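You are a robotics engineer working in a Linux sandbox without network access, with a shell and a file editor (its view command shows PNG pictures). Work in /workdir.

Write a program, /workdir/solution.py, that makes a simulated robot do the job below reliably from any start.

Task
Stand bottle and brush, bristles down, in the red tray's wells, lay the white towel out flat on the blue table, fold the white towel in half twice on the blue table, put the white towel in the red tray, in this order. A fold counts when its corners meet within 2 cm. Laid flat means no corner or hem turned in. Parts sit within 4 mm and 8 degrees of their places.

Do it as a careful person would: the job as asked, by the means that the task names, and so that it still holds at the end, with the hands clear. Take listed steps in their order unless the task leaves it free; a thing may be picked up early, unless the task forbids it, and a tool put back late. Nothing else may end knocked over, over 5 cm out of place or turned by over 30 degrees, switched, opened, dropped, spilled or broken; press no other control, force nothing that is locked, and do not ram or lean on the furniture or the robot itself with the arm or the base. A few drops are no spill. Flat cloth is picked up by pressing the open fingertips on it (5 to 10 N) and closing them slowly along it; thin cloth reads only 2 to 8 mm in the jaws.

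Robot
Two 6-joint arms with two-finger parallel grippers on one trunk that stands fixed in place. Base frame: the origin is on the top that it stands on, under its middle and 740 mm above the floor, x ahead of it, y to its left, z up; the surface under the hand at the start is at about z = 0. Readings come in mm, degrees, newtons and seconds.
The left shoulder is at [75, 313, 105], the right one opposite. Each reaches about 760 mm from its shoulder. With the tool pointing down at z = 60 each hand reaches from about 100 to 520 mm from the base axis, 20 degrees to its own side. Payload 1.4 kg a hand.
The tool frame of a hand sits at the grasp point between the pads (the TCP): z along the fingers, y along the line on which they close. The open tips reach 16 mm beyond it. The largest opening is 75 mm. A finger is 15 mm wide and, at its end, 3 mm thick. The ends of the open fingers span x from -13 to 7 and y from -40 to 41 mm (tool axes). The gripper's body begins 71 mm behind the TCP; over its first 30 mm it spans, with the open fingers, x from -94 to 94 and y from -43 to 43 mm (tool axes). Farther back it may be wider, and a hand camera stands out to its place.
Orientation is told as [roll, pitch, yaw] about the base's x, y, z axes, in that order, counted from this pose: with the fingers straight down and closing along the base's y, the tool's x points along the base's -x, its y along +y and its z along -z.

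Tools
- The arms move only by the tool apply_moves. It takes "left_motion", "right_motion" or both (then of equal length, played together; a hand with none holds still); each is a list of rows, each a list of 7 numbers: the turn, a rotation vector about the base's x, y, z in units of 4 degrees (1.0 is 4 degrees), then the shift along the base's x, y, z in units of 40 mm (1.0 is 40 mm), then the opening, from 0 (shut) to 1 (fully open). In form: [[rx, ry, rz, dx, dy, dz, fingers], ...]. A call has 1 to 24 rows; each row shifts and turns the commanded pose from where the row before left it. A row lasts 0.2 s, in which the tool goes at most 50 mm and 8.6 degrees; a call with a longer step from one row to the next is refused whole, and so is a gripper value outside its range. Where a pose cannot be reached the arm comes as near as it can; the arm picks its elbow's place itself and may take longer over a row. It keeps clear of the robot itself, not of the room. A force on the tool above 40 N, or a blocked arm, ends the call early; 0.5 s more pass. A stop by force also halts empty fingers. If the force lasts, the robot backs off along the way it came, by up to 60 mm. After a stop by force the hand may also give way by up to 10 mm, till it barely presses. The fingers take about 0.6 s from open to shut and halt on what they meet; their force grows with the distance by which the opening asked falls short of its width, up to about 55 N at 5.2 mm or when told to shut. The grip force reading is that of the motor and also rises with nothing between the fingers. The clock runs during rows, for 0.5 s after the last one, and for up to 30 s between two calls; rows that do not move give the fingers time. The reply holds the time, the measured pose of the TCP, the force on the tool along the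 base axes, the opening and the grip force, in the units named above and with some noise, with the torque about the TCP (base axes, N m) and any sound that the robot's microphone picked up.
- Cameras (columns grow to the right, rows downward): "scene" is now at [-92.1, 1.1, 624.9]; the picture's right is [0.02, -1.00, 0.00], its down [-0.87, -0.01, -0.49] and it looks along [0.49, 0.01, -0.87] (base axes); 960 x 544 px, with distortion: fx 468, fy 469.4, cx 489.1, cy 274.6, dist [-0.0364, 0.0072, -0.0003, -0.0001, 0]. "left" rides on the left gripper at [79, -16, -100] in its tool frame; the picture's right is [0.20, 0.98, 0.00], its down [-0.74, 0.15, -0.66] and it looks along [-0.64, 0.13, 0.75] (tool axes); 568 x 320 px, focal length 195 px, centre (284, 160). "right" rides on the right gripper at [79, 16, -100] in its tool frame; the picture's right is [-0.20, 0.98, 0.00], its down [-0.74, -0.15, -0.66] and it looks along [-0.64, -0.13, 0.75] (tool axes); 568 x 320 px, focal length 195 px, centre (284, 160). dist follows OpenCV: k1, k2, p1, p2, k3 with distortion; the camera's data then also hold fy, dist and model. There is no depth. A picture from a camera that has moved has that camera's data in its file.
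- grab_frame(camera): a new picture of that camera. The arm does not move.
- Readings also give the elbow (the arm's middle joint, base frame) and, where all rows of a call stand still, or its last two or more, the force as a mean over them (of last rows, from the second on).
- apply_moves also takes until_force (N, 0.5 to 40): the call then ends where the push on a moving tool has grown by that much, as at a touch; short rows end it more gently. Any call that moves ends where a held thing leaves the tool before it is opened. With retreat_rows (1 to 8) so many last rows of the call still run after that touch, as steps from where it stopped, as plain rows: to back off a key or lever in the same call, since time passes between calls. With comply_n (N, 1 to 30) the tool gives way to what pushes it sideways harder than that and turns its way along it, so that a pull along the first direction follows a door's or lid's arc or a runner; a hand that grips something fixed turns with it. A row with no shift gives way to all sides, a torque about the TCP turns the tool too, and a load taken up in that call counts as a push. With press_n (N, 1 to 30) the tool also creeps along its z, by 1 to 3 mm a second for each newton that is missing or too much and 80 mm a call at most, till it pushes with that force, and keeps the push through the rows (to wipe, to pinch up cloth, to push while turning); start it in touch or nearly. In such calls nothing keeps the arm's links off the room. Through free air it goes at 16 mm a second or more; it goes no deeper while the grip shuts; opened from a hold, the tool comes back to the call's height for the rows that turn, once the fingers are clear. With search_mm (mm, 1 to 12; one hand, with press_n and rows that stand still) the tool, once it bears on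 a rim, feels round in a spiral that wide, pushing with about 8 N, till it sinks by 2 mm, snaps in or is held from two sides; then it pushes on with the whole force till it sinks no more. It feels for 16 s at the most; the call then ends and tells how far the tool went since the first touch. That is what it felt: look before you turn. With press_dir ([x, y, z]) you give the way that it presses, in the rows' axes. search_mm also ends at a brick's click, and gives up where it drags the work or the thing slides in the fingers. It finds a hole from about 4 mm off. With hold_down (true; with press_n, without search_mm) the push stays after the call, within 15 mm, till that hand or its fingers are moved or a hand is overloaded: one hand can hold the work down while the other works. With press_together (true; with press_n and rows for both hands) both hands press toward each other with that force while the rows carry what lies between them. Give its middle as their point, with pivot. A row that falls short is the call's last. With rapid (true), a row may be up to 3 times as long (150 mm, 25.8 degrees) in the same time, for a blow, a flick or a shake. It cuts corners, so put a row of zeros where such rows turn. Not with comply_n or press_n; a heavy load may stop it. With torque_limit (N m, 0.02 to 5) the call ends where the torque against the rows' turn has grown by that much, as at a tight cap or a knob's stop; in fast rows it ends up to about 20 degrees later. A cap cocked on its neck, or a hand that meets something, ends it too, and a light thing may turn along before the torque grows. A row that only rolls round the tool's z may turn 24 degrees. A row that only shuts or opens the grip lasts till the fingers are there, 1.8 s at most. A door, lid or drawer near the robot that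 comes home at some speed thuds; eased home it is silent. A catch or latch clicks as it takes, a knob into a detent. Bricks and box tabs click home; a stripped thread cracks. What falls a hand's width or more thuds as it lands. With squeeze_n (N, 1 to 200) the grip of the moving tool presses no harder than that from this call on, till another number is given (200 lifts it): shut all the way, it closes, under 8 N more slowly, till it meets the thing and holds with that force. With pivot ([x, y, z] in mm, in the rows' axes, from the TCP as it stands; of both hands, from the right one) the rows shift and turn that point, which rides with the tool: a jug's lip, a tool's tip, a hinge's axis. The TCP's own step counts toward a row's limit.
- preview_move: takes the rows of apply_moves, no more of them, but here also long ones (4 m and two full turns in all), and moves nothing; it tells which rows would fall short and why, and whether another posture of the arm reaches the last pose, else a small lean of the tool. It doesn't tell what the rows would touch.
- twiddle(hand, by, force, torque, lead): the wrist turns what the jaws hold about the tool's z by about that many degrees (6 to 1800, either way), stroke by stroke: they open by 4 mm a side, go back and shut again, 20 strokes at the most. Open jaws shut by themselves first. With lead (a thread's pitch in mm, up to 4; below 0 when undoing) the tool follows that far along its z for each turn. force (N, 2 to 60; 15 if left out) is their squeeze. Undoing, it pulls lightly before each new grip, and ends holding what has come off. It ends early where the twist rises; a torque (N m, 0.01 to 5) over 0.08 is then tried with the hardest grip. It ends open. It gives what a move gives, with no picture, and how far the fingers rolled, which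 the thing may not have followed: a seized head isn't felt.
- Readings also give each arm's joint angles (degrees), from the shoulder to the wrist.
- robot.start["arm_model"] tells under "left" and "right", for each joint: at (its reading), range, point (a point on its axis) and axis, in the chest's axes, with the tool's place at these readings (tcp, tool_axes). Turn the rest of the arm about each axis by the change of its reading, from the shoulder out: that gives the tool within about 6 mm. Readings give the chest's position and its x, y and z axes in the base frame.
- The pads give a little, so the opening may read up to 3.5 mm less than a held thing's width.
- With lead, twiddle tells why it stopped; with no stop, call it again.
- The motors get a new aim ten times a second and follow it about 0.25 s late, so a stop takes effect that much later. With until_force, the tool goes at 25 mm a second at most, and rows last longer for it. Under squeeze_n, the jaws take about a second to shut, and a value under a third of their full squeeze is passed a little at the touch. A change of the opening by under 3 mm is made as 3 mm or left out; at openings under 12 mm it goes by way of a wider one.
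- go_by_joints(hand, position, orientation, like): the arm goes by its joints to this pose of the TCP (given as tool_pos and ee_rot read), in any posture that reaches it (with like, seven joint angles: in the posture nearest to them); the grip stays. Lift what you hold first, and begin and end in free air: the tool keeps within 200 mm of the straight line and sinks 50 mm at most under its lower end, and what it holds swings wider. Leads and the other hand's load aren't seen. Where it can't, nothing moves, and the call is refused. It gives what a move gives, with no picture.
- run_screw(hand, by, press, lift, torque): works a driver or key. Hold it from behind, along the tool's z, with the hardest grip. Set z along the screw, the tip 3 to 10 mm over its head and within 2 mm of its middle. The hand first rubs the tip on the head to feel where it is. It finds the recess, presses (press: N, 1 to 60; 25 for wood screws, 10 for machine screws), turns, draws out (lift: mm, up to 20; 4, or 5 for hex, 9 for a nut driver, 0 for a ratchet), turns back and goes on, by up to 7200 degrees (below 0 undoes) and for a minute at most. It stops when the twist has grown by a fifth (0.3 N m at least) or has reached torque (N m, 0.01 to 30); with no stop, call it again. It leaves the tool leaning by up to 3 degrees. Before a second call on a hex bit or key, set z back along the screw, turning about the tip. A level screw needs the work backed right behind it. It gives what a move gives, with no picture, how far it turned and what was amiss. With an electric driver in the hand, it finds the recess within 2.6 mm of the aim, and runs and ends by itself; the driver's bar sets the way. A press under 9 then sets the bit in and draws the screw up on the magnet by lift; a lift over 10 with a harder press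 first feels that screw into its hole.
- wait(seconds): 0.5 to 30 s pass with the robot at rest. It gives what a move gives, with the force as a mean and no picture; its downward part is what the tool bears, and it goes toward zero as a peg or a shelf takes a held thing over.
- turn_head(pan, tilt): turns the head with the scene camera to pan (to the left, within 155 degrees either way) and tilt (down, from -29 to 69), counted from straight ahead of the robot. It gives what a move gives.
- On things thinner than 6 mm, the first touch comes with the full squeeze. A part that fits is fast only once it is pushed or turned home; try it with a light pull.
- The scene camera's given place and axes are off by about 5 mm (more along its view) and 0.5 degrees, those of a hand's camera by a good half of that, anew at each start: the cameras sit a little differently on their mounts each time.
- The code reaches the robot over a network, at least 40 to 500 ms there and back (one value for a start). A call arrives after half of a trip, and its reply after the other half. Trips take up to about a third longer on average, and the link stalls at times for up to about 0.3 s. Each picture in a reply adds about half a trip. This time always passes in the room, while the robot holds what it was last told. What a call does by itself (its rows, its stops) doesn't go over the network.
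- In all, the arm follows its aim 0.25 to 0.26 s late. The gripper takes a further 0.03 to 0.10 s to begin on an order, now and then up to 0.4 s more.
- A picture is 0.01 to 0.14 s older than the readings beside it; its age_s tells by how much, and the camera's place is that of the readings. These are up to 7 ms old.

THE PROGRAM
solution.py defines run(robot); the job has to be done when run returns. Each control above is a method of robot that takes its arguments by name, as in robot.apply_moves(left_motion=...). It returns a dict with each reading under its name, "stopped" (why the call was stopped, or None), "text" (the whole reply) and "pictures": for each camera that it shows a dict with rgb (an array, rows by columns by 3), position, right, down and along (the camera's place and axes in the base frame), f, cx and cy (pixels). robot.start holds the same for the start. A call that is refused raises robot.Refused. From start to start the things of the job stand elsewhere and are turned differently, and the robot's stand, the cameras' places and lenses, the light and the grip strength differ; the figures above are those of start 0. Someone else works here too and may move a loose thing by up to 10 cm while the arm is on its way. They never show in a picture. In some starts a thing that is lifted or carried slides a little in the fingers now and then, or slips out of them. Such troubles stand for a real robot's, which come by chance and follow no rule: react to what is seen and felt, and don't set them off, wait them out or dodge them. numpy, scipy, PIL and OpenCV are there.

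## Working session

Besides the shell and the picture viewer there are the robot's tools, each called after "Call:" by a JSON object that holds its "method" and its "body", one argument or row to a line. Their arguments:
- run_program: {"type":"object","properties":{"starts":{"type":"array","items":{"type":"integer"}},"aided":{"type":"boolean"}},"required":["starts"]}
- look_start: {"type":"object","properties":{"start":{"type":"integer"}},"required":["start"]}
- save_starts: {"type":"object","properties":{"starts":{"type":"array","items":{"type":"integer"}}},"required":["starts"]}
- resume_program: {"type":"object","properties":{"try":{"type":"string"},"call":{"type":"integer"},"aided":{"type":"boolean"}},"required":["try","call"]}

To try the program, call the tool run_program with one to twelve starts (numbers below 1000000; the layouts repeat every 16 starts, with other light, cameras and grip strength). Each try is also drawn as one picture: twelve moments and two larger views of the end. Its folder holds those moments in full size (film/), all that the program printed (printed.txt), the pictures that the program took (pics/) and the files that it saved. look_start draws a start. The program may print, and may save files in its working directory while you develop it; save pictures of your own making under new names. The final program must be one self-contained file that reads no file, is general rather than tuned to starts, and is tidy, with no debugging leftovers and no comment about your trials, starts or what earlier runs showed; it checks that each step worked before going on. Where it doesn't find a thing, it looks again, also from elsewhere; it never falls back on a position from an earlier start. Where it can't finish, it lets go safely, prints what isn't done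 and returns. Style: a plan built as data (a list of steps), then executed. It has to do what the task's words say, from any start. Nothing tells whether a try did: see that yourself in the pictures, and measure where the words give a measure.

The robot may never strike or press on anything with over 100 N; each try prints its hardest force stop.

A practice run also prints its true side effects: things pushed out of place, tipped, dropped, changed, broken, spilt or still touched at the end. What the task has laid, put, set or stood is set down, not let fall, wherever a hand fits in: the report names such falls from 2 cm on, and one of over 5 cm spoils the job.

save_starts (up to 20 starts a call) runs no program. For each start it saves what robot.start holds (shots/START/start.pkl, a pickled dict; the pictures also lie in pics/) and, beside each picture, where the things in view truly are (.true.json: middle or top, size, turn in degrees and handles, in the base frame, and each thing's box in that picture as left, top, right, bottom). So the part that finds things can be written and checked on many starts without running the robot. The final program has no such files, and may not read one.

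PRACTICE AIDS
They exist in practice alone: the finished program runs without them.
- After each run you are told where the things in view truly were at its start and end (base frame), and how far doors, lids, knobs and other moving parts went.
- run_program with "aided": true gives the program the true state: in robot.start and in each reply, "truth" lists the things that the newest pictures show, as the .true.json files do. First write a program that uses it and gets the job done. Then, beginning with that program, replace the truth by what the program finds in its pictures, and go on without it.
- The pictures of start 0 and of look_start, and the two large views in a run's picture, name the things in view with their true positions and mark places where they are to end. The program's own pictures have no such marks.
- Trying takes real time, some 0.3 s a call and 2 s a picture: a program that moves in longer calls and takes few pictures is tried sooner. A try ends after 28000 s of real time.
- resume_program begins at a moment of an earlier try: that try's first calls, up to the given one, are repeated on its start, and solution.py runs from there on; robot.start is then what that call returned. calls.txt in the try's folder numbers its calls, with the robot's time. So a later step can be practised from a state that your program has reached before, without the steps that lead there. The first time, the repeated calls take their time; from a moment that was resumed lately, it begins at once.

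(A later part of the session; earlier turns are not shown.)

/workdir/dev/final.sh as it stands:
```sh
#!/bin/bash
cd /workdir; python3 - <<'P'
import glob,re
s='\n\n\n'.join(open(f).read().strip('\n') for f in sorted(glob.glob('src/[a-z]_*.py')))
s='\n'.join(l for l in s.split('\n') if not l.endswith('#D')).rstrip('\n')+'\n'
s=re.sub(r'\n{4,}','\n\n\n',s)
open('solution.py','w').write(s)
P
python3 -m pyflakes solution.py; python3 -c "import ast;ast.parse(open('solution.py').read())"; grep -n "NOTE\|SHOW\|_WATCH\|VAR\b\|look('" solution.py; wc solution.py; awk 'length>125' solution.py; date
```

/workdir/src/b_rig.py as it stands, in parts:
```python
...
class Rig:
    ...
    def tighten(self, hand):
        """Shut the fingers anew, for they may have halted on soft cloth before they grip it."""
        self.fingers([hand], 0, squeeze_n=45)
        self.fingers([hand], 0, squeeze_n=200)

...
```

Call:
{"method": "run_program", "body": {
  "starts": [164,167],
  "aided": true
}}

```text
start 164: the program ran to its end; ended at 236 s after 125 calls; force stops 0; side effects: none; picture: runs/084_start164/film.png
truly, at the start (base frame, mm): green spotter bottle middle [413.0, 335.0, 62.0], turned -110.0 degrees; tamping brush middle [459.0, 2.0, 53.0], turned 8.0 degrees; white towel middle [270.0, -149.0, 9.0], its own corners [[302.0, -236.0, 9.0], [442.0, 22.0, 19.0], [127.0, -39.0, 3.0], [149.0, -328.0, 3.0]], 67% lying open; blue table top [265.0, 10.0, 0.0], turned -90.0 degrees; red tray top [265.0, 168.0, 4.0], turned 90.0 degrees; red tray middle [265.0, 200.0, 18.0], turned 90.0 degrees; red carpet disc middle [291.0, -570.0, 24.0], turned 90.0 degrees; blue carpet disc middle [237.0, -570.0, 24.0], turned 90.0 degrees; disc stand middle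 [210.0, -570.0, 9.0], turned 90.0 degrees; green carpet disc middle [183.0, -570.0, 24.0], turned 90.0 degrees; clear press plate middle [255.0, 830.0, 20.0], turned 90.0 degrees; clear press plate middle [165.0, 830.0, 20.0], turned 90.0 degrees; plate board middle [165.0, 830.0, 9.0], turned 90.0 degrees; collecting vial middle [300.0, -665.0, 28.0], turned 90.0 degrees; yellow carpet disc middle [129.0, -570.0, 24.0], turned 90.0 degrees; collecting vial middle [248.0, -665.0, 28.0], turned 90.0 degrees
truly, at the end (base frame, mm): green spotter bottle middle [413.0, 335.0, 62.0], turned -110.0 degrees; tamping brush middle [459.0, 2.0, 53.0], turned 8.0 degrees; white towel middle [263.0, -165.0, 9.0], its own corners [[289.0, -249.0, 10.0], [434.0, -6.0, 8.0], [130.0, -41.0, 3.0], [147.0, -329.0, 3.0]], 62% lying open; blue table top [265.0, 10.0, 0.0], turned -90.0 degrees; red tray top [265.0, 168.0, 4.0], turned 90.0 degrees; clear press plate middle [75.0, 830.0, 20.0], turned 90.0 degrees; clear press plate middle [165.0, 830.0, 20.0], turned 90.0 degrees; plate board middle [165.0, 830.0, 9.0], turned 90.0 degrees; clear press plate middle [255.0, 830.0, 20.0], turned 90.0 degrees; disc stand middle [210.0, -570.0, 9.0], turned 90.0 degrees; red carpet disc middle [291.0, -570.0, 24.0], turned 90.0 degrees; yellow carpet disc middle [129.0, -570.0, 24.0], turned 90.0 degrees; red tray middle [265.0, 200.0, 18.0], turned 90.0 degrees

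start 167: the program ran to its end; ended at 215 s after 123 calls; force stops 0; side effects: none; picture: runs/084_start167/film.png
truly, at the start (base frame, mm): green spotter bottle middle [450.0, 3.0, 62.0], turned 151.0 degrees; tamping brush middle [516.0, 230.0, 53.0], turned -33.0 degrees; white towel middle [265.0, -324.0, 9.0], its own corners [[280.0, -415.0, 9.0], [468.0, -189.0, 18.0], [146.0, -188.0, 3.0], [112.0, -476.0, 3.0]], 67% lying open; blue table top [265.0, -90.0, 0.0], turned -90.0 degrees; red tray top [265.0, 68.0, 4.0], turned 90.0 degrees; red tray middle [265.0, 100.0, 18.0], turned 90.0 degrees; red carpet disc middle [291.0, -670.0, 24.0], turned 90.0 degrees; blue carpet disc middle [237.0, -670.0, 24.0], turned 90.0 degrees; disc stand middle [210.0, -670.0, 9.0], turned 90.0 degrees; green carpet disc middle [183.0, -670.0, 24.0], turned 90.0 degrees
truly, at the end (base frame, mm): green spotter bottle middle [450.0, 3.0, 62.0], turned 151.0 degrees; tamping brush middle [516.0, 230.0, 53.0], turned -33.0 degrees; white towel middle [257.0, -335.0, 9.0], its own corners [[263.0, -419.0, 11.0], [459.0, -210.0, 8.0], [146.0, -192.0, 3.0], [111.0, -477.0, 3.0]], 63% lying open; blue table top [265.0, -90.0, 0.0], turned -90.0 degrees; red tray top [265.0, 68.0, 4.0], turned 90.0 degrees; clear press plate middle [75.0, 730.0, 20.0], turned 90.0 degrees; plate board middle [165.0, 730.0, 9.0], turned 90.0 degrees; clear press plate middle [255.0, 730.0, 20.0], turned 90.0 degrees; disc stand middle [210.0, -670.0, 9.0], turned 90.0 degrees; blue carpet disc middle [237.0, -670.0, 24.0], turned 90.0 degrees; red carpet disc middle [291.0, -670.0, 24.0], turned 90.0 degrees; collecting vial middle [248.0, -765.0, 28.0], turned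 90.0 degrees; collecting vial middle [300.0, -765.0, 28.0], turned 90.0 degrees
```

```bash
cd /workdir && for s in 164 167; do grep -v look runs/084_start$s/notes.txt | sed -E 's/\[[^]]*\] \[[^]]*\] F\[[^]]*\]//' | awk '{printf "%s %s %s | ", $2,$4,$5} /lifted/{print ""}'; echo; done
```

```text
closed o3.8 g50.5 | lifted o3.8 g50.3 | 
closed o4.3 g41.8 | lifted o4.3 g42.2 | 
closed o8.3 g10.7 | g0q45 o8.3 g11.1 | g0q35 o6.9 g32.0 | g0q25 o6.9 g31.6 | g0q15 o6.9 g31.8 | g0q8 o6.9 g32.2 | g0q200 o6.9 g31.8 | g3q200 o6.9 g32.0 | g0q200 o6.9 g31.8 | lifted o6.9 g31.8 | 
closed o8.4 g6.6 | g0q25 o5.7 g25.0 | g0q200 o4.9 g50.2 | g0q12 o6.0 g15.4 | g0q200 o4.8 g50.1 | g0q45 o4.8 g49.9 | g2q200 o5.5 g23.6 | g0q200 o4.8 g50.0 | lifted o4.8 g50.1 | 
closed o4.3 g49.9 | lifted o4.3 g50.1 | 
closed o9.0 g4.7 | g0q45 o9.0 g5.2 | g0q35 o5.5 g32.0 | g0q25 o5.6 g25.6 | g0q15 o6.0 g17.4 | g0q8 o6.4 g12.0 | g0q200 o5.0 g49.7 | g3q200 o5.9 g19.3 | g0q200 o5.0 g49.7 | lifted o5.0 g49.8 | 
closed o7.1 g44.3 | lifted o7.1 g43.5 | 
closed o4.2 g49.8 | lifted o4.2 g50.0 | 
closed o7.8 g7.6 | g0q25 o6.2 g26.2 | g0q200 o5.5 g49.6 | g0q12 o6.6 g15.8 | g0q200 o5.5 g49.7 | g0q45 o5.5 g50.1 | g2q200 o5.9 g32.4 | g0q200 o5.5 g49.8 | lifted o5.5 g50.2 | 
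closed o4.1 g50.2 | lifted o4.1 g50.1 | 
closed o8.5 g6.5 | g0q45 o8.5 g6.4 | g0q35 o5.6 g31.8 | g0q25 o5.7 g26.1 | g0q15 o6.3 g17.4 | g0q8 o6.9 g11.1 | g0q200 o5.0 g50.0 | g3q200 o5.9 g24.1 | g0q200 o5.0 g50.2 | lifted o5.0 g50.6 | 
closed o4.3 g31.9 | lifted o4.3 g30.9 | 

closed o3.7 g44.8 | lifted o3.7 g44.5 | 
closed o8.5 g6.6 | g0q45 o3.7 g54.6 | g0q35 o4.1 g33.7 | g0q25 o4.1 g27.8 | g0q15 o4.4 g17.1 | g0q8 o5.1 g8.0 | g0q200 o3.7 g54.3 | g3q200 o4.8 g11.2 | g0q200 o3.7 g53.9 | lifted o3.7 g54.1 | 
closed o8.2 g8.9 | g0q25 o6.5 g32.6 | g0q200 o6.5 g31.9 | g0q12 o6.5 g31.9 | g0q200 o6.5 g31.7 | g0q45 o6.1 g48.2 | g2q200 o6.1 g48.1 | g0q200 o6.1 g48.5 | lifted o6.1 g48.7 | 
closed o3.7 g54.1 | lifted o3.7 g53.8 | 
closed o3.7 g46.6 | lifted o3.7 g47.0 | 
CUT o45.9 g0.1 | CUT o45.9 g0.1 | closed o45.9 g0.1 | g0q45 o0.0 g4.1 | g0q35 o0.0 g4.1 | g0q25 o0.0 g4.5 | g0q15 o0.0 g3.9 | g0q8 o0.0 g4.8 | g0q200 o0.0 g4.3 | g3q200 o4.1 g0.1 | g0q200 o0.0 g41.6 | lifted o0.0 g41.7 | 
closed o7.1 g37.7 | lifted o7.1 g35.7 | 
closed o3.7 g39.2 | lifted o3.7 g39.0 | 
closed o3.7 g44.2 | lifted o3.7 g44.0 | 
CUT o45.9 g0.1 | CUT o45.9 g0.1 | CUT o45.9 g0.1 | CUT o45.9 g0.0 | closed o45.9 g0.0 | g0q25 o0.0 g41.0 | g0q200 o0.0 g41.3 | g0q12 o0.0 g41.3 | g0q200 o0.0 g40.1 | g0q45 o0.0 g40.6 | g2q200 o2.0 g0.1 | g0q200 o0.0 g41.8 | lifted o0.0 g41.1 | 
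closed o3.1 g18.8 | g0q45 o2.4 g53.7 | g0q35 o2.7 g33.6 | g0q25 o2.7 g27.4 | g0q15 o3.1 g17.5 | g0q8 o3.4 g7.6 | g0q200 o2.4 g54.0 | g3q200 o3.7 g5.4 | g0q200 o2.4 g54.1 | lifted o2.4 g54.0 | 
closed o3.7 g36.7 | lifted o3.7 g36.5 | 
```

```bash
cd /workdir && sed -i 's/self.fingers(\[hand\], 0, squeeze_n=45)/self.fingers([hand], 0, squeeze_n=25)/' src/b_rig.py && bash dev/final.sh 2>&1 | grep -v pyflakes; awk 'length>120' solution.py; cp -r src src_085; cp solution.py final_085.py; python3 - <<'P'
import ast,builtins,sys
src=open('/workdir/solution.py').read(); t=ast.parse(src)
names={n.id for n in ast.walk(t) if isinstance(n,ast.Name) and isinstance(n.ctx,ast.Load)}|{n.attr for n in ast.walk(t) if isinstance(n,ast.Attribute)}
defs={n.name for n in ast.walk(t) if isinstance(n,(ast.FunctionDef,ast.ClassDef))}
stores={n.id for n in ast.walk(t) if isinstance(n,ast.Name) and isinstance(n.ctx,ast.Store)}|{a.arg for n in ast.walk(t) if isinstance(n,ast.arguments) for a in n.args+n.kwonlyargs+[x for x in (n.vararg,n.kwarg) if x]}|{a.asname or a.name for n in ast.walk(t) if isinstance(n,(ast.Import,ast.ImportFrom)) for a in n.names}|{n.name for n in ast.walk(t) if isinstance(n,ast.ExceptHandler)}
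print('unused',[d for d in defs|stores if d and d not in names]); print('undefined',[n.id for n in ast.walk(t) if isinstance(n,ast.Name) and n.id not in defs|stores and not hasattr(builtins,n.id)])
P
```

```text
 1612  9858 79712 solution.py
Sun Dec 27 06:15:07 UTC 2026
unused ['__init__', 'least_squares', '_']
undefined []
```

Call:
{"method": "run_program", "body": {
  "starts": [224,225,226,227,228,229,230,231,232,235,238,239]
}}

```text
start 224: the program ran to its end; ended at 425 s after 271 calls; force stops 0; side effects: none; picture: runs/085_start224/film.png
truly, at the start (base frame, mm): green spotter bottle middle [471.0, 396.0, 62.0], turned 180.0 degrees; tamping brush middle [511.0, 201.0, 53.0], turned -144.0 degrees; white towel middle [343.0, -215.0, 9.0], its own corners [[350.0, -307.0, 9.0], [555.0, -96.0, 18.0], [234.0, -71.0, 3.0], [179.0, -355.0, 3.0]], 67% lying open; blue table top [265.0, 10.0, 0.0], turned -90.0 degrees; red tray top [265.0, 168.0, 4.0], turned 90.0 degrees; red tray middle [265.0, 200.0, 18.0], turned 90.0 degrees; red carpet disc middle [291.0, -570.0, 24.0], turned 90.0 degrees; blue carpet disc middle [237.0, -570.0, 24.0], turned 90.0 degrees; clear press plate middle [255.0, 830.0, 20.0], turned 90.0 degrees; disc stand middle [210.0, -570.0, 9.0], turned 90.0 degrees; clear press plate middle [165.0, 830.0, 20.0], turned 90.0 degrees; green carpet disc middle [183.0, -570.0, 24.0], turned 90.0 degrees; plate board middle [165.0, 830.0, 9.0], turned 90.0 degrees; clear press plate middle [75.0, 830.0, 20.0], turned 90.0 degrees; collecting vial middle [300.0, -665.0, 28.0], turned 90.0 degrees; yellow carpet disc middle [129.0, -570.0, 24.0], turned 90.0 degrees
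truly, at the end (base frame, mm): green spotter bottle middle [221.0, 331.0, 66.0], turned -148.0 degrees; tamping brush middle [311.0, 332.0, 57.0], turned -90.0 degrees; white towel middle [278.0, 169.0, 16.0], its own corners [[356.0, 74.0, 10.0], [359.0, 85.0, 7.0], [358.0, 76.0, 27.0], [359.0, 74.0, 15.0]], 27% lying open; blue table top [265.0, 10.0, 0.0], turned -90.0 degrees; red tray top [265.0, 168.0, 4.0], turned 90.0 degrees; white extractor lid middle [65.0, -745.0, 21.0], turned 90.0 degrees; leaflet middle [-109.0, -870.0, 133.0], turned 90.0 degrees; collecting vial middle [144.0, -665.0, 28.0], turned 90.0 degrees; clear press plate middle [75.0, 830.0, 20.0], turned 90.0 degrees; collecting vial middle [196.0, -665.0, 28.0], turned 90.0 degrees; residue extractor middle [222.0, -860.0, 46.0], turned 90.0 degrees; yellow carpet disc middle [129.0, -570.0, 24.0], turned 90.0 degrees; plate board middle [165.0, 830.0, 9.0], turned 90.0 degrees; collecting vial middle [248.0, -665.0, 28.0], turned 90.0 degrees; green carpet disc middle [183.0, -570.0, 24.0], turned 90.0 degrees; disc stand middle [210.0, -570.0, 9.0], turned 90.0 degrees

start 225: the program ran to its end; ended at 571 s after 393 calls; force stops 0; side effects: none; picture: runs/085_start225/film.png
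truly, at the start (base frame, mm): green spotter bottle middle [452.0, 267.0, 62.0], turned 42.0 degrees; tamping brush middle [479.0, 104.0, 53.0], turned 165.0 degrees; white towel middle [327.0, -183.0, 9.0], its own corners [[318.0, -276.0, 9.0], [557.0, -104.0, 18.0], [245.0, -23.0, 3.0], [141.0, -293.0, 3.0]], 67% lying open; blue table top [265.0, 10.0, 0.0], turned -90.0 degrees; red tray top [265.0, 168.0, 4.0], turned 90.0 degrees; red tray middle [265.0, 200.0, 18.0], turned 90.0 degrees; red carpet disc middle [291.0, -570.0, 24.0], turned 90.0 degrees; blue carpet disc middle [237.0, -570.0, 24.0], turned 90.0 degrees; disc stand middle [210.0, -570.0, 9.0], turned 90.0 degrees; green carpet disc middle [183.0, -570.0, 24.0], turned 90.0 degrees; clear press plate middle [255.0, 830.0, 20.0], turned 90.0 degrees; clear press plate middle [165.0, 830.0, 20.0], turned 90.0 degrees; plate board middle [165.0, 830.0, 9.0], turned 90.0 degrees; collecting vial middle [300.0, -665.0, 28.0], turned 90.0 degrees; yellow carpet disc middle [129.0, -570.0, 24.0], turned 90.0 degrees; clear press plate middle [75.0, 830.0, 20.0], turned 90.0 degrees
truly, at the end (base frame, mm): green spotter bottle middle [220.0, 331.0, 66.0], turned -4.0 degrees; tamping brush middle [311.0, 331.0, 57.0], turned -90.0 degrees; white towel middle [259.0, 172.0, 17.0], its own corners [[344.0, 84.0, 12.0], [339.0, 87.0, 7.0], [342.0, 87.0, 24.0], [347.0, 80.0, 17.0]], 27% lying open; blue table top [265.0, 10.0, 0.0], turned -90.0 degrees; red tray top [265.0, 168.0, 4.0], turned 90.0 degrees; white extractor lid middle [65.0, -745.0, 21.0], turned 90.0 degrees; leaflet middle [-109.0, -870.0, 133.0], turned 90.0 degrees; collecting vial middle [144.0, -665.0, 28.0], turned 90.0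 degrees; collecting vial middle [196.0, -665.0, 28.0], turned 90.0 degrees; clear press plate middle [75.0, 830.0, 20.0], turned 90.0 degrees; residue extractor middle [222.0, -860.0, 46.0], turned 90.0 degrees; yellow carpet disc middle [129.0, -570.0, 24.0], turned 90.0 degrees; collecting vial middle [248.0, -665.0, 28.0], turned 90.0 degrees; green carpet disc middle [183.0, -570.0, 24.0], turned 90.0 degrees; plate board middle [165.0, 830.0, 9.0], turned 90.0 degrees; disc stand middle [210.0, -570.0, 9.0], turned 90.0 degrees

start 226: the program ran to its end; ended at 443 s after 292 calls; force stops 0; side effects: none; picture: runs/085_start226/film.png
truly, at the start (base frame, mm): green spotter bottle middle [456.0, 115.0, 62.0], turned 118.0 degrees; tamping brush middle [476.0, 297.0, 53.0], turned 25.0 degrees; white towel middle [354.0, -200.0, 9.0], its own corners [[397.0, -282.0, 9.0], [503.0, -8.0, 18.0], [198.0, -110.0, 3.0], [258.0, -394.0, 3.0]], 67% lying open; blue table top [265.0, 10.0, 0.0], turned -90.0 degrees; red tray top [265.0, 168.0, 4.0], turned 90.0 degrees; red tray middle [265.0, 200.0, 18.0], turned 90.0 degrees; red carpet disc middle [291.0, -570.0, 24.0], turned 90.0 degrees; blue carpet disc middle [237.0, -570.0, 24.0], turned 90.0 degrees; disc stand middle [210.0, -570.0, 9.0], turned 90.0 degrees; green carpet disc middle [183.0, -570.0, 24.0], turned 90.0 degrees; collecting vial middle [300.0, -665.0, 28.0], turned 90.0 degrees; yellow carpet disc middle [129.0, -570.0, 24.0], turned 90.0 degrees; collecting vial middle [248.0, -665.0, 28.0], turned 90.0 degrees; collecting vial middle [196.0, -665.0, 28.0], turned 90.0 degrees
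truly, at the end (base frame, mm): green spotter bottle middle [220.0, 332.0, 66.0], turned 97.0 degrees; tamping brush middle [311.0, 331.0, 57.0], turned 90.0 degrees; white towel middle [265.0, 171.0, 16.0], its own corners [[341.0, 68.0, 13.0], [340.0, 73.0, 7.0], [348.0, 87.0, 23.0], [340.0, 76.0, 19.0]], 28% lying open; blue table top [265.0, 10.0, 0.0], turned -90.0 degrees; red tray top [265.0, 168.0, 4.0], turned 90.0 degrees; white extractor lid middle [65.0, -745.0, 21.0], turned 90.0 degrees; collecting vial middle [144.0, -665.0, 28.0], turned 90.0 degrees; leaflet middle [-109.0, -870.0, 133.0], turned 90.0 degrees; collecting vial middle [196.0, -665.0, 28.0], turned 90.0 degrees; yellow carpet disc middle [129.0, -570.0, 24.0], turned 90.0 degrees; residue extractor middle [222.0, -860.0, 46.0], turned 90.0 degrees; collecting vial middle [248.0, -665.0, 28.0], turned 90.0 degrees; green carpet disc middle [183.0, -570.0, 24.0], turned 90.0 degrees; disc stand middle [210.0, -570.0, 9.0], turned 90.0 degrees; blue carpet disc middle [237.0, -570.0, 24.0], turned 90.0 degrees; collecting vial middle [300.0, -665.0, 28.0], turned 90.0 degrees

start 227: the program ran to its end; ended at 521 s after 337 calls; force stops 0; side effects: none; picture: runs/085_start227/film.png
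truly, at the start (base frame, mm): green spotter bottle middle [426.0, 75.0, 62.0], turned -162.0 degrees; tamping brush middle [414.0, 279.0, 53.0], turned -138.0 degrees; white towel middle [285.0, -236.0, 9.0], its own corners [[341.0, -310.0, 9.0], [401.0, -22.0, 18.0], [116.0, -173.0, 3.0], [222.0, -443.0, 3.0]], 67% lying open; blue table top [265.0, 10.0, 0.0], turned -90.0 degrees; red tray top [265.0, 168.0, 4.0], turned 90.0 degrees; red tray middle [265.0, 200.0, 18.0], turned 90.0 degrees; red carpet disc middle [291.0, -570.0, 24.0], turned 90.0 degrees; blue carpet disc middle [237.0, -570.0, 24.0], turned 90.0 degrees; disc stand middle [210.0, -570.0, 9.0], turned 90.0 degrees; green carpet disc middle [183.0, -570.0, 24.0], turned 90.0 degrees; collecting vial middle [300.0, -665.0, 28.0], turned 90.0 degrees; yellow carpet disc middle [129.0, -570.0, 24.0], turned 90.0 degrees; collecting vial middle [248.0, -665.0, 28.0], turned 90.0 degrees; collecting vial middle [196.0, -665.0, 28.0], turned 90.0 degrees
truly, at the end (base frame, mm): green spotter bottle middle [220.0, 331.0, 66.0], turned -175.0 degrees; tamping brush middle [311.0, 331.0, 57.0], turned -91.0 degrees; white towel middle [471.0, -210.0, 11.0], its own corners [[553.0, -44.0, 3.0], [475.0, 19.0, 3.0], [520.0, -392.0, 9.0], [511.0, -447.0, 11.0]], 44% lying open; blue table top [265.0, 10.0, 0.0], turned -90.0 degrees; red tray top [265.0, 168.0, 4.0], turned 90.0 degrees; white extractor lid middle [65.0, -745.0, 21.0], turned 90.0 degrees; leaflet middle [-109.0, -870.0, 133.0], turned 90.0 degrees; collecting vial middle [196.0, -665.0, 28.0], turned 90.0 degrees; clear press plate middle [75.0, 830.0, 20.0], turned 90.0 degrees; residue extractor middle [222.0, -860.0, 46.0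], turned 90.0 degrees; collecting vial middle [248.0, -665.0, 28.0], turned 90.0 degrees; green carpet disc middle [183.0, -570.0, 24.0], turned 90.0 degrees; plate board middle [165.0, 830.0, 9.0], turned 90.0 degrees; disc stand middle [210.0, -570.0, 9.0], turned 90.0 degrees; blue carpet disc middle [237.0, -570.0, 24.0], turned 90.0 degrees; collecting vial middle [300.0, -665.0, 28.0], turned 90.0 degrees
lay the towel out flat: the towel's second corner could not be taken
lay the towel out flat: a hand was stopped while it carried the towel
lay the towel out flat: the towel is out of reach
lay the towel out flat: the towel is out of reach
lay the towel out flat: the towel is out of reach
lay the towel out flat: the towel is out of reach
lay the towel out flat: the towel is out of reach
lay the towel out flat: the towel is out of reach
lay the towel out flat: the towel is out of reach
lay the towel out flat: the towel is out of reach
Not done: lay the towel out flat; fold the towel in half; draw the folded towel in line with the tray; fold the towel in half again; put the towel in the tray

start 228: the program ran to its end; ended at 270 s after 179 calls; force stops 0; side effects: none; picture: runs/085_start228/film.png
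truly, at the start (base frame, mm): green spotter bottle middle [413.0, 335.0, 62.0], turned -110.0 degrees; tamping brush middle [459.0, 2.0, 53.0], turned 8.0 degrees; white towel middle [270.0, -149.0, 9.0], its own corners [[302.0, -236.0, 9.0], [442.0, 22.0, 19.0], [127.0, -39.0, 3.0], [149.0, -328.0, 3.0]], 67% lying open; blue table top [265.0, 10.0, 0.0], turned -90.0 degrees; red tray top [265.0, 168.0, 4.0], turned 90.0 degrees; red tray middle [265.0, 200.0, 18.0], turned 90.0 degrees; red carpet disc middle [291.0, -570.0, 24.0], turned 90.0 degrees; blue carpet disc middle [237.0, -570.0, 24.0], turned 90.0 degrees; disc stand middle [210.0, -570.0, 9.0], turned 90.0 degrees; green carpet disc middle [183.0, -570.0, 24.0], turned 90.0 degrees; clear press plate middle [255.0, 830.0, 20.0], turned 90.0 degrees; clear press plate middle [165.0, 830.0, 20.0], turned 90.0 degrees; plate board middle [165.0, 830.0, 9.0], turned 90.0 degrees; collecting vial middle [300.0, -665.0, 28.0], turned 90.0 degrees; yellow carpet disc middle [129.0, -570.0, 24.0], turned 90.0 degrees; collecting vial middle [248.0, -665.0, 28.0], turned 90.0 degrees
truly, at the end (base frame, mm): green spotter bottle middle [220.0, 331.0, 66.0], turned -70.0 degrees; tamping brush middle [311.0, 331.0, 57.0], turned 90.0 degrees; white towel middle [415.0, -180.0, 5.0], its own corners [[552.0, -401.0, 6.0], [260.0, -375.0, 3.0], [335.0, -45.0, 3.0], [492.0, -113.0, 9.0]], 91% lying open; blue table top [265.0, 10.0, 0.0], turned -90.0 degrees; red tray top [265.0, 167.0, 4.0], turned 90.0 degrees; white extractor lid middle [65.0, -745.0, 21.0], turned 90.0 degrees; leaflet middle [-109.0, -870.0, 133.0], turned 90.0 degrees; collecting vial middle [196.0, -665.0, 28.0], turned 90.0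 degrees; clear press plate middle [75.0, 830.0, 20.0], turned 90.0 degrees; residue extractor middle [222.0, -860.0, 46.0], turned 90.0 degrees; collecting vial middle [248.0, -665.0, 28.0], turned 90.0 degrees; green carpet disc middle [183.0, -570.0, 24.0], turned 90.0 degrees; plate board middle [165.0, 830.0, 9.0], turned 90.0 degrees; disc stand middle [210.0, -570.0, 9.0], turned 90.0 degrees; blue carpet disc middle [237.0, -570.0, 24.0], turned 90.0 degrees; collecting vial middle [300.0, -665.0, 28.0], turned 90.0 degrees
lay the towel out flat: the towel is out of reach
lay the towel out flat: the towel is out of reach
lay the towel out flat: the towel is out of reach
lay the towel out flat: the towel is out of reach
lay the towel out flat: the towel is out of reach
lay the towel out flat: the towel is out of reach
lay the towel out flat: the towel is out of reach
lay the towel out flat: the towel is out of reach
lay the towel out flat: the towel is out of reach
lay the towel out flat: the towel is out of reach
Not done: lay the towel out flat; fold the towel in half; draw the folded towel in line with the tray; fold the towel in half again; put the towel in the tray

start 229: the program ran to its end; ended at 481 s after 330 calls; force stops 0; side effects: none; picture: runs/085_start229/film.png
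truly, at the start (base frame, mm): green spotter bottle middle [493.0, -15.0, 62.0], turned -85.0 degrees; tamping brush middle [527.0, 221.0, 53.0], turned -32.0 degrees; white towel middle [319.0, -284.0, 9.0], its own corners [[321.0, -377.0, 9.0], [538.0, -178.0, 18.0], [219.0, -135.0, 3.0], [147.0, -416.0, 3.0]], 67% lying open; blue table top [265.0, -40.0, 0.0], turned -90.0 degrees; red tray top [265.0, 118.0, 4.0], turned 90.0 degrees; red tray middle [265.0, 150.0, 18.0], turned 90.0 degrees; red carpet disc middle [291.0, -620.0, 24.0], turned 90.0 degrees; blue carpet disc middle [237.0, -620.0, 24.0], turned 90.0 degrees; disc stand middle [210.0, -620.0, 9.0], turned 90.0 degrees; green carpet disc middle [183.0, -620.0, 24.0], turned 90.0 degrees; yellow carpet disc middle [129.0, -620.0, 24.0], turned 90.0 degrees; collecting vial middle [300.0, -715.0, 28.0], turned 90.0 degrees
truly, at the end (base frame, mm): green spotter bottle middle [220.0, 281.0, 66.0], turned -111.0 degrees; tamping brush middle [310.0, 281.0, 57.0], turned -90.0 degrees; white towel middle [262.0, 126.0, 17.0], its own corners [[345.0, 33.0, 13.0], [342.0, 40.0, 7.0], [339.0, 36.0, 29.0], [338.0, 31.0, 18.0]], 26% lying open; blue table top [265.0, -40.0, 0.0], turned -90.0 degrees; red tray top [265.0, 118.0, 4.0], turned 90.0 degrees; white extractor lid middle [65.0, -795.0, 21.0], turned 90.0 degrees; collecting vial middle [144.0, -715.0, 28.0], turned 90.0 degrees; clear press plate middle [75.0, 780.0, 20.0], turned 90.0 degrees; leaflet middle [-109.0, -920.0, 133.0], turned 90.0 degrees; collecting vial middle [196.0, -715.0, 28.0], turned 90.0 degrees; yellow carpet disc middle [129.0, -620.0, 24.0], turned 90.0 degrees; plate board middle [165.0, 780.0, 9.0], turned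 90.0 degrees; green carpet disc middle [183.0, -620.0, 24.0], turned 90.0 degrees; collecting vial middle [248.0, -715.0, 28.0], turned 90.0 degrees; residue extractor middle [222.0, -910.0, 46.0], turned 90.0 degrees; disc stand middle [210.0, -620.0, 9.0], turned 90.0 degrees

start 230: the program ran to its end; ended at 416 s after 264 calls; force stops 0; side effects: none; picture: runs/085_start230/film.png
truly, at the start (base frame, mm): green spotter bottle middle [431.0, 157.0, 62.0], turned 112.0 degrees; tamping brush middle [498.0, 232.0, 53.0], turned -131.0 degrees; white towel middle [336.0, -199.0, 9.0], its own corners [[324.0, -291.0, 9.0], [569.0, -129.0, 18.0], [260.0, -36.0, 3.0], [146.0, -302.0, 3.0]], 67% lying open; blue table top [265.0, 10.0, 0.0], turned -90.0 degrees; red tray top [265.0, 168.0, 4.0], turned 90.0 degrees; red tray middle [265.0, 200.0, 18.0], turned 90.0 degrees; red carpet disc middle [291.0, -570.0, 24.0], turned 90.0 degrees; blue carpet disc middle [237.0, -570.0, 24.0], turned 90.0 degrees; disc stand middle [210.0, -570.0, 9.0], turned 90.0 degrees; green carpet disc middle [183.0, -570.0, 24.0], turned 90.0 degrees; collecting vial middle [300.0, -665.0, 28.0], turned 90.0 degrees; yellow carpet disc middle [129.0, -570.0, 24.0], turned 90.0 degrees; collecting vial middle [248.0, -665.0, 28.0], turned 90.0 degrees; collecting vial middle [196.0, -665.0, 28.0], turned 90.0 degrees
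truly, at the end (base frame, mm): green spotter bottle middle [221.0, 332.0, 66.0], turned 88.0 degrees; tamping brush middle [311.0, 331.0, 57.0], turned -89.0 degrees; white towel middle [260.0, 185.0, 17.0], its own corners [[345.0, 97.0, 12.0], [344.0, 108.0, 7.0], [349.0, 108.0, 29.0], [353.0, 101.0, 16.0]], 26% lying open; blue table top [265.0, 10.0, 0.0], turned -90.0 degrees; red tray top [265.0, 168.0, 4.0], turned 90.0 degrees; white extractor lid middle [65.0, -745.0, 21.0], turned 90.0 degrees; leaflet middle [-109.0, -870.0, 133.0], turned 90.0 degrees; collecting vial middle [144.0, -665.0, 28.0], turned 90.0 degrees; collecting vial middle [196.0, -665.0, 28.0], turned 90.0 degrees; residue extractor middle [222.0, -860.0, 46.0], turned 90.0 degrees; yellow carpet disc middle [129.0, -570.0, 24.0], turned 90.0 degrees; collecting vial middle [248.0, -665.0, 28.0], turned 90.0 degrees; green carpet disc middle [183.0, -570.0, 24.0], turned 90.0 degrees; disc stand middle [210.0, -570.0, 9.0], turned 90.0 degrees; blue carpet disc middle [237.0, -570.0, 24.0], turned 90.0 degrees; collecting vial middle [300.0, -665.0, 28.0], turned 90.0 degrees

start 231: the program ran to its end; ended at 493 s after 270 calls; force stops 0; side effects: none; picture: runs/085_start231/film.png
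truly, at the start (base frame, mm): green spotter bottle middle [450.0, 3.0, 62.0], turned 151.0 degrees; tamping brush middle [516.0, 230.0, 53.0], turned -33.0 degrees; white towel middle [265.0, -324.0, 9.0], its own corners [[280.0, -415.0, 9.0], [468.0, -189.0, 18.0], [146.0, -188.0, 3.0], [112.0, -476.0, 3.0]], 67% lying open; blue table top [265.0, -90.0, 0.0], turned -90.0 degrees; red tray top [265.0, 68.0, 4.0], turned 90.0 degrees; red tray middle [265.0, 100.0, 18.0], turned 90.0 degrees; red carpet disc middle [291.0, -670.0, 24.0], turned 90.0 degrees; blue carpet disc middle [237.0, -670.0, 24.0], turned 90.0 degrees; disc stand middle [210.0, -670.0, 9.0], turned 90.0 degrees; green carpet disc middle [183.0, -670.0, 24.0], turned 90.0 degrees
truly, at the end (base frame, mm): green spotter bottle middle [220.0, 231.0, 66.0], turned 109.0 degrees; tamping brush middle [311.0, 231.0, 57.0], turned -89.0 degrees; white towel middle [268.0, 68.0, 17.0], its own corners [[345.0, -28.0, 11.0], [345.0, -16.0, 7.0], [351.0, -16.0, 26.0], [354.0, -24.0, 16.0]], 27% lying open; blue table top [265.0, -90.0, 0.0], turned -90.0 degrees; red tray top [265.0, 68.0, 4.0], turned 90.0 degrees; clear press plate middle [75.0, 730.0, 20.0], turned 90.0 degrees; white extractor lid middle [65.0, -845.0, 21.0], turned 90.0 degrees; collecting vial middle [144.0, -765.0, 28.0], turned 90.0 degrees; yellow carpet disc middle [129.0, -670.0, 24.0], turned 90.0 degrees; plate board middle [165.0, 730.0, 9.0], turned 90.0 degrees; collecting vial middle [196.0, -765.0, 28.0], turned 90.0 degrees; green carpet disc middle [183.0, -670.0, 24.0], turned 90.0 degrees; leaflet middle [-109.0, -970.0, 133.0], turned 90.0 degrees; clear press plate middle [255.0, 730.0, 20.0], turned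 90.0 degrees; collecting vial middle [248.0, -765.0, 28.0], turned 90.0 degrees; disc stand middle [210.0, -670.0, 9.0], turned 90.0 degrees

start 232: the program ran to its end; ended at 450 s after 305 calls; force stops 0; side effects: none; picture: runs/085_start232/film.png
truly, at the start (base frame, mm): green spotter bottle middle [464.0, 70.0, 62.0], turned -161.0 degrees; tamping brush middle [482.0, 248.0, 53.0], turned 1.0 degrees; white towel middle [281.0, -312.0, 9.0], its own corners [[329.0, -391.0, 9.0], [418.0, -111.0, 18.0], [119.0, -232.0, 3.0], [197.0, -511.0, 3.0]], 66% lying open; blue table top [265.0, -90.0, 0.0], turned -90.0 degrees; red tray top [265.0, 68.0, 4.0], turned 90.0 degrees; red tray middle [265.0, 100.0, 18.0], turned 90.0 degrees; red carpet disc middle [291.0, -670.0, 24.0], turned 90.0 degrees; blue carpet disc middle [237.0, -670.0, 24.0], turned 90.0 degrees; disc stand middle [210.0, -670.0, 9.0], turned 90.0 degrees; green carpet disc middle [183.0, -670.0, 24.0], turned 90.0 degrees
truly, at the end (base frame, mm): green spotter bottle middle [220.0, 232.0, 66.0], turned -119.0 degrees; tamping brush middle [311.0, 231.0, 57.0], turned -90.0 degrees; white towel middle [264.0, 70.0, 17.0], its own corners [[345.0, -21.0, 9.0], [331.0, -33.0, 13.0], [344.0, -23.0, 15.0], [342.0, -21.0, 22.0]], 26% lying open; blue table top [265.0, -90.0, 0.0], turned -90.0 degrees; red tray top [265.0, 68.0, 4.0], turned 90.0 degrees; clear press plate middle [75.0, 730.0, 20.0], turned 90.0 degrees; collecting vial middle [144.0, -765.0, 28.0], turned 90.0 degrees; white extractor lid middle [65.0, -845.0, 21.0], turned 90.0 degrees; yellow carpet disc middle [129.0, -670.0, 24.0], turned 90.0 degrees; collecting vial middle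 [196.0, -765.0, 28.0], turned 90.0 degrees; plate board middle [165.0, 730.0, 9.0], turned 90.0 degrees; green carpet disc middle [183.0, -670.0, 24.0], turned 90.0 degrees; disc stand middle [210.0, -670.0, 9.0], turned 90.0 degrees; collecting vial middle [248.0, -765.0, 28.0], turned 90.0 degrees; blue carpet disc middle [237.0, -670.0, 24.0], turned 90.0 degrees; leaflet middle [-109.0, -970.0, 133.0], turned 90.0 degrees

start 235: the program ran to its end; ended at 486 s after 283 calls; force stops 0; side effects: none; picture: runs/085_start235/film.png
truly, at the start (base frame, mm): green spotter bottle middle [423.0, 241.0, 62.0], turned -60.0 degrees; tamping brush middle [512.0, 304.0, 53.0], turned 76.0 degrees; white towel middle [294.0, -281.0, 9.0], its own corners [[349.0, -356.0, 9.0], [411.0, -68.0, 18.0], [125.0, -217.0, 3.0], [230.0, -487.0, 3.0]], 67% lying open; blue table top [265.0, -40.0, 0.0], turned -90.0 degrees; red tray top [265.0, 118.0, 4.0], turned 90.0 degrees; red tray middle [265.0, 150.0, 18.0], turned 90.0 degrees; red carpet disc middle [291.0, -620.0, 24.0], turned 90.0 degrees; blue carpet disc middle [237.0, -620.0, 24.0], turned 90.0 degrees; disc stand middle [210.0, -620.0, 9.0], turned 90.0 degrees; green carpet disc middle [183.0, -620.0, 24.0], turned 90.0 degrees; yellow carpet disc middle [129.0, -620.0, 24.0], turned 90.0 degrees; collecting vial middle [300.0, -715.0, 28.0], turned 90.0 degrees
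truly, at the end (base frame, mm): green spotter bottle middle [221.0, 282.0, 66.0], turned -24.0 degrees; tamping brush middle [310.0, 281.0, 57.0], turned 88.0 degrees; white towel middle [258.0, 121.0, 17.0], its own corners [[340.0, 28.0, 12.0], [338.0, 36.0, 7.0], [340.0, 33.0, 25.0], [344.0, 33.0, 17.0]], 27% lying open; blue table top [265.0, -40.0, 0.0], turned -90.0 degrees; red tray top [265.0, 118.0, 4.0], turned 90.0 degrees; white extractor lid middle [65.0, -795.0, 21.0], turned 90.0 degrees; collecting vial middle [144.0, -715.0, 28.0], turned 90.0 degrees; leaflet middle [-109.0, -920.0, 133.0], turned 90.0 degrees; yellow carpet disc middle [129.0, -620.0, 24.0], turned 90.0 degrees; collecting vial middle [196.0, -715.0, 28.0], turned 90.0 degrees; plate board middle [165.0, 780.0, 9.0], turned 90.0 degrees; green carpet disc middle [183.0, -620.0, 24.0], turned 90.0 degrees; collecting vial middle [248.0, -715.0, 28.0], turned 90.0 degrees; residue extractor middle [222.0, -910.0, 46.0], turned 90.0 degrees; clear press plate middle [255.0, 780.0, 20.0], turned 90.0 degrees; disc stand middle [210.0, -620.0, 9.0], turned 90.0 degrees

start 238: the program ran to its end; ended at 472 s after 330 calls; force stops 0; side effects: none; picture: runs/085_start238/film.png
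truly, at the start (base frame, mm): green spotter bottle middle [414.0, 442.0, 62.0], turned -119.0 degrees; tamping brush middle [508.0, 315.0, 53.0], turned 20.0 degrees; white towel middle [238.0, -129.0, 9.0], its own corners [[279.0, -212.0, 9.0], [391.0, 60.0, 18.0], [83.0, -36.0, 3.0], [138.0, -321.0, 3.0]], 67% lying open; blue table top [265.0, 60.0, 0.0], turned -90.0 degrees; red tray top [265.0, 218.0, 4.0], turned 90.0 degrees; red carpet disc middle [291.0, -520.0, 24.0], turned 90.0 degrees; red tray middle [265.0, 250.0, 18.0], turned 90.0 degrees; blue carpet disc middle [237.0, -520.0, 24.0], turned 90.0 degrees; disc stand middle [210.0, -520.0, 9.0], turned 90.0 degrees; green carpet disc middle [183.0, -520.0, 24.0], turned 90.0 degrees; collecting vial middle [300.0, -615.0, 28.0], turned 90.0 degrees; yellow carpet disc middle [129.0, -520.0, 24.0], turned 90.0 degrees; collecting vial middle [248.0, -615.0, 28.0], turned 90.0 degrees; clear press plate middle [165.0, 880.0, 20.0], turned 90.0 degrees; clear press plate middle [255.0, 880.0, 20.0], turned 90.0 degrees; plate board middle [165.0, 880.0, 9.0], turned 90.0 degrees
truly, at the end (base frame, mm): green spotter bottle middle [221.0, 382.0, 66.0], turned -77.0 degrees; tamping brush middle [311.0, 382.0, 57.0], turned 90.0 degrees; white towel middle [254.0, 225.0, 17.0], its own corners [[335.0, 124.0, 9.0], [336.0, 141.0, 7.0], [331.0, 139.0, 28.0], [337.0, 137.0, 18.0]], 26% lying open; blue table top [265.0, 60.0, 0.0], turned -90.0 degrees; red tray top [265.0, 218.0, 4.0], turned 90.0 degrees; leaflet middle [-109.0, -820.0, 133.0], turned 90.0 degrees; white extractor lid middle [65.0, -695.0, 21.0], turned 90.0 degrees; residue extractor middle [222.0, -810.0, 46.0], turned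 90.0 degrees; collecting vial middle [196.0, -615.0, 28.0], turned 90.0 degrees; yellow carpet disc middle [129.0, -520.0, 24.0], turned 90.0 degrees; collecting vial middle [248.0, -615.0, 28.0], turned 90.0 degrees; green carpet disc middle [183.0, -520.0, 24.0], turned 90.0 degrees; collecting vial middle [300.0, -615.0, 28.0], turned 90.0 degrees; disc stand middle [210.0, -520.0, 9.0], turned 90.0 degrees; blue carpet disc middle [237.0, -520.0, 24.0], turned 90.0 degrees; red carpet disc middle [291.0, -520.0, 24.0], turned 90.0 degrees
fold the towel in half: a hand was stopped while it carried the towel

start 239: the program ran to its end; ended at 557 s after 366 calls; force stops 0; side effects: none; picture: runs/085_start239/film.png
truly, at the start (base frame, mm): green spotter bottle middle [537.0, 229.0, 62.0], turned -44.0 degrees; tamping brush middle [499.0, 307.0, 53.0], turned 177.0 degrees; white towel middle [246.0, -147.0, 9.0], its own corners [[295.0, -226.0, 9.0], [380.0, 56.0, 18.0], [83.0, -69.0, 3.0], [165.0, -348.0, 3.0]], 67% lying open; blue table top [265.0, 110.0, 0.0], turned -90.0 degrees; red tray top [265.0, 268.0, 4.0], turned 90.0 degrees; red tray middle [265.0, 300.0, 18.0], turned 90.0 degrees; red carpet disc middle [291.0, -470.0, 24.0], turned 90.0 degrees; disc stand middle [210.0, -470.0, 9.0], turned 90.0 degrees; green carpet disc middle [183.0, -470.0, 24.0], turned 90.0 degrees; collecting vial middle [300.0, -565.0, 28.0], turned 90.0 degrees; collecting vial middle [248.0, -565.0, 28.0], turned 90.0 degrees; yellow carpet disc middle [129.0, -470.0, 24.0], turned 90.0 degrees; collecting vial middle [196.0, -565.0, 28.0], turned 90.0 degrees; collecting vial middle [144.0, -565.0, 28.0], turned 90.0 degrees
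truly, at the end (base frame, mm): green spotter bottle middle [220.0, 431.0, 66.0], turned 34.0 degrees; tamping brush middle [310.0, 431.0, 57.0], turned -89.0 degrees; white towel middle [265.0, 288.0, 17.0], its own corners [[350.0, 204.0, 11.0], [354.0, 217.0, 7.0], [351.0, 201.0, 22.0], [353.0, 201.0, 16.0]], 26% lying open; blue table top [265.0, 110.0, 0.0], turned -90.0 degrees; red tray top [265.0, 268.0, 4.0], turned 90.0 degrees; leaflet middle [-109.0, -770.0, 133.0], turned 90.0 degrees; white extractor lid middle [65.0, -645.0, 21.0], turned 90.0 degrees; residue extractor middle [222.0, -760.0, 46.0], turned 90.0 degrees; collecting vial middle [144.0, -565.0, 28.0], turned 90.0 degrees; collecting vial middle [196.0, -565.0, 28.0], turned 90.0 degrees; collecting vial middle [248.0, -565.0, 28.0], turned 90.0 degrees; yellow carpet disc middle [129.0, -470.0, 24.0], turned 90.0 degrees; green carpet disc middle [183.0, -470.0, 24.0], turned 90.0 degrees; collecting vial middle [300.0, -565.0, 28.0], turned 90.0 degrees; disc stand middle [210.0, -470.0, 9.0], turned 90.0 degrees; blue carpet disc middle [237.0, -470.0, 24.0], turned 90.0 degrees
stand the bottle in its well: the bottle is not in the fingers
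stand the bottle in its well: an arm was stopped on its way
```

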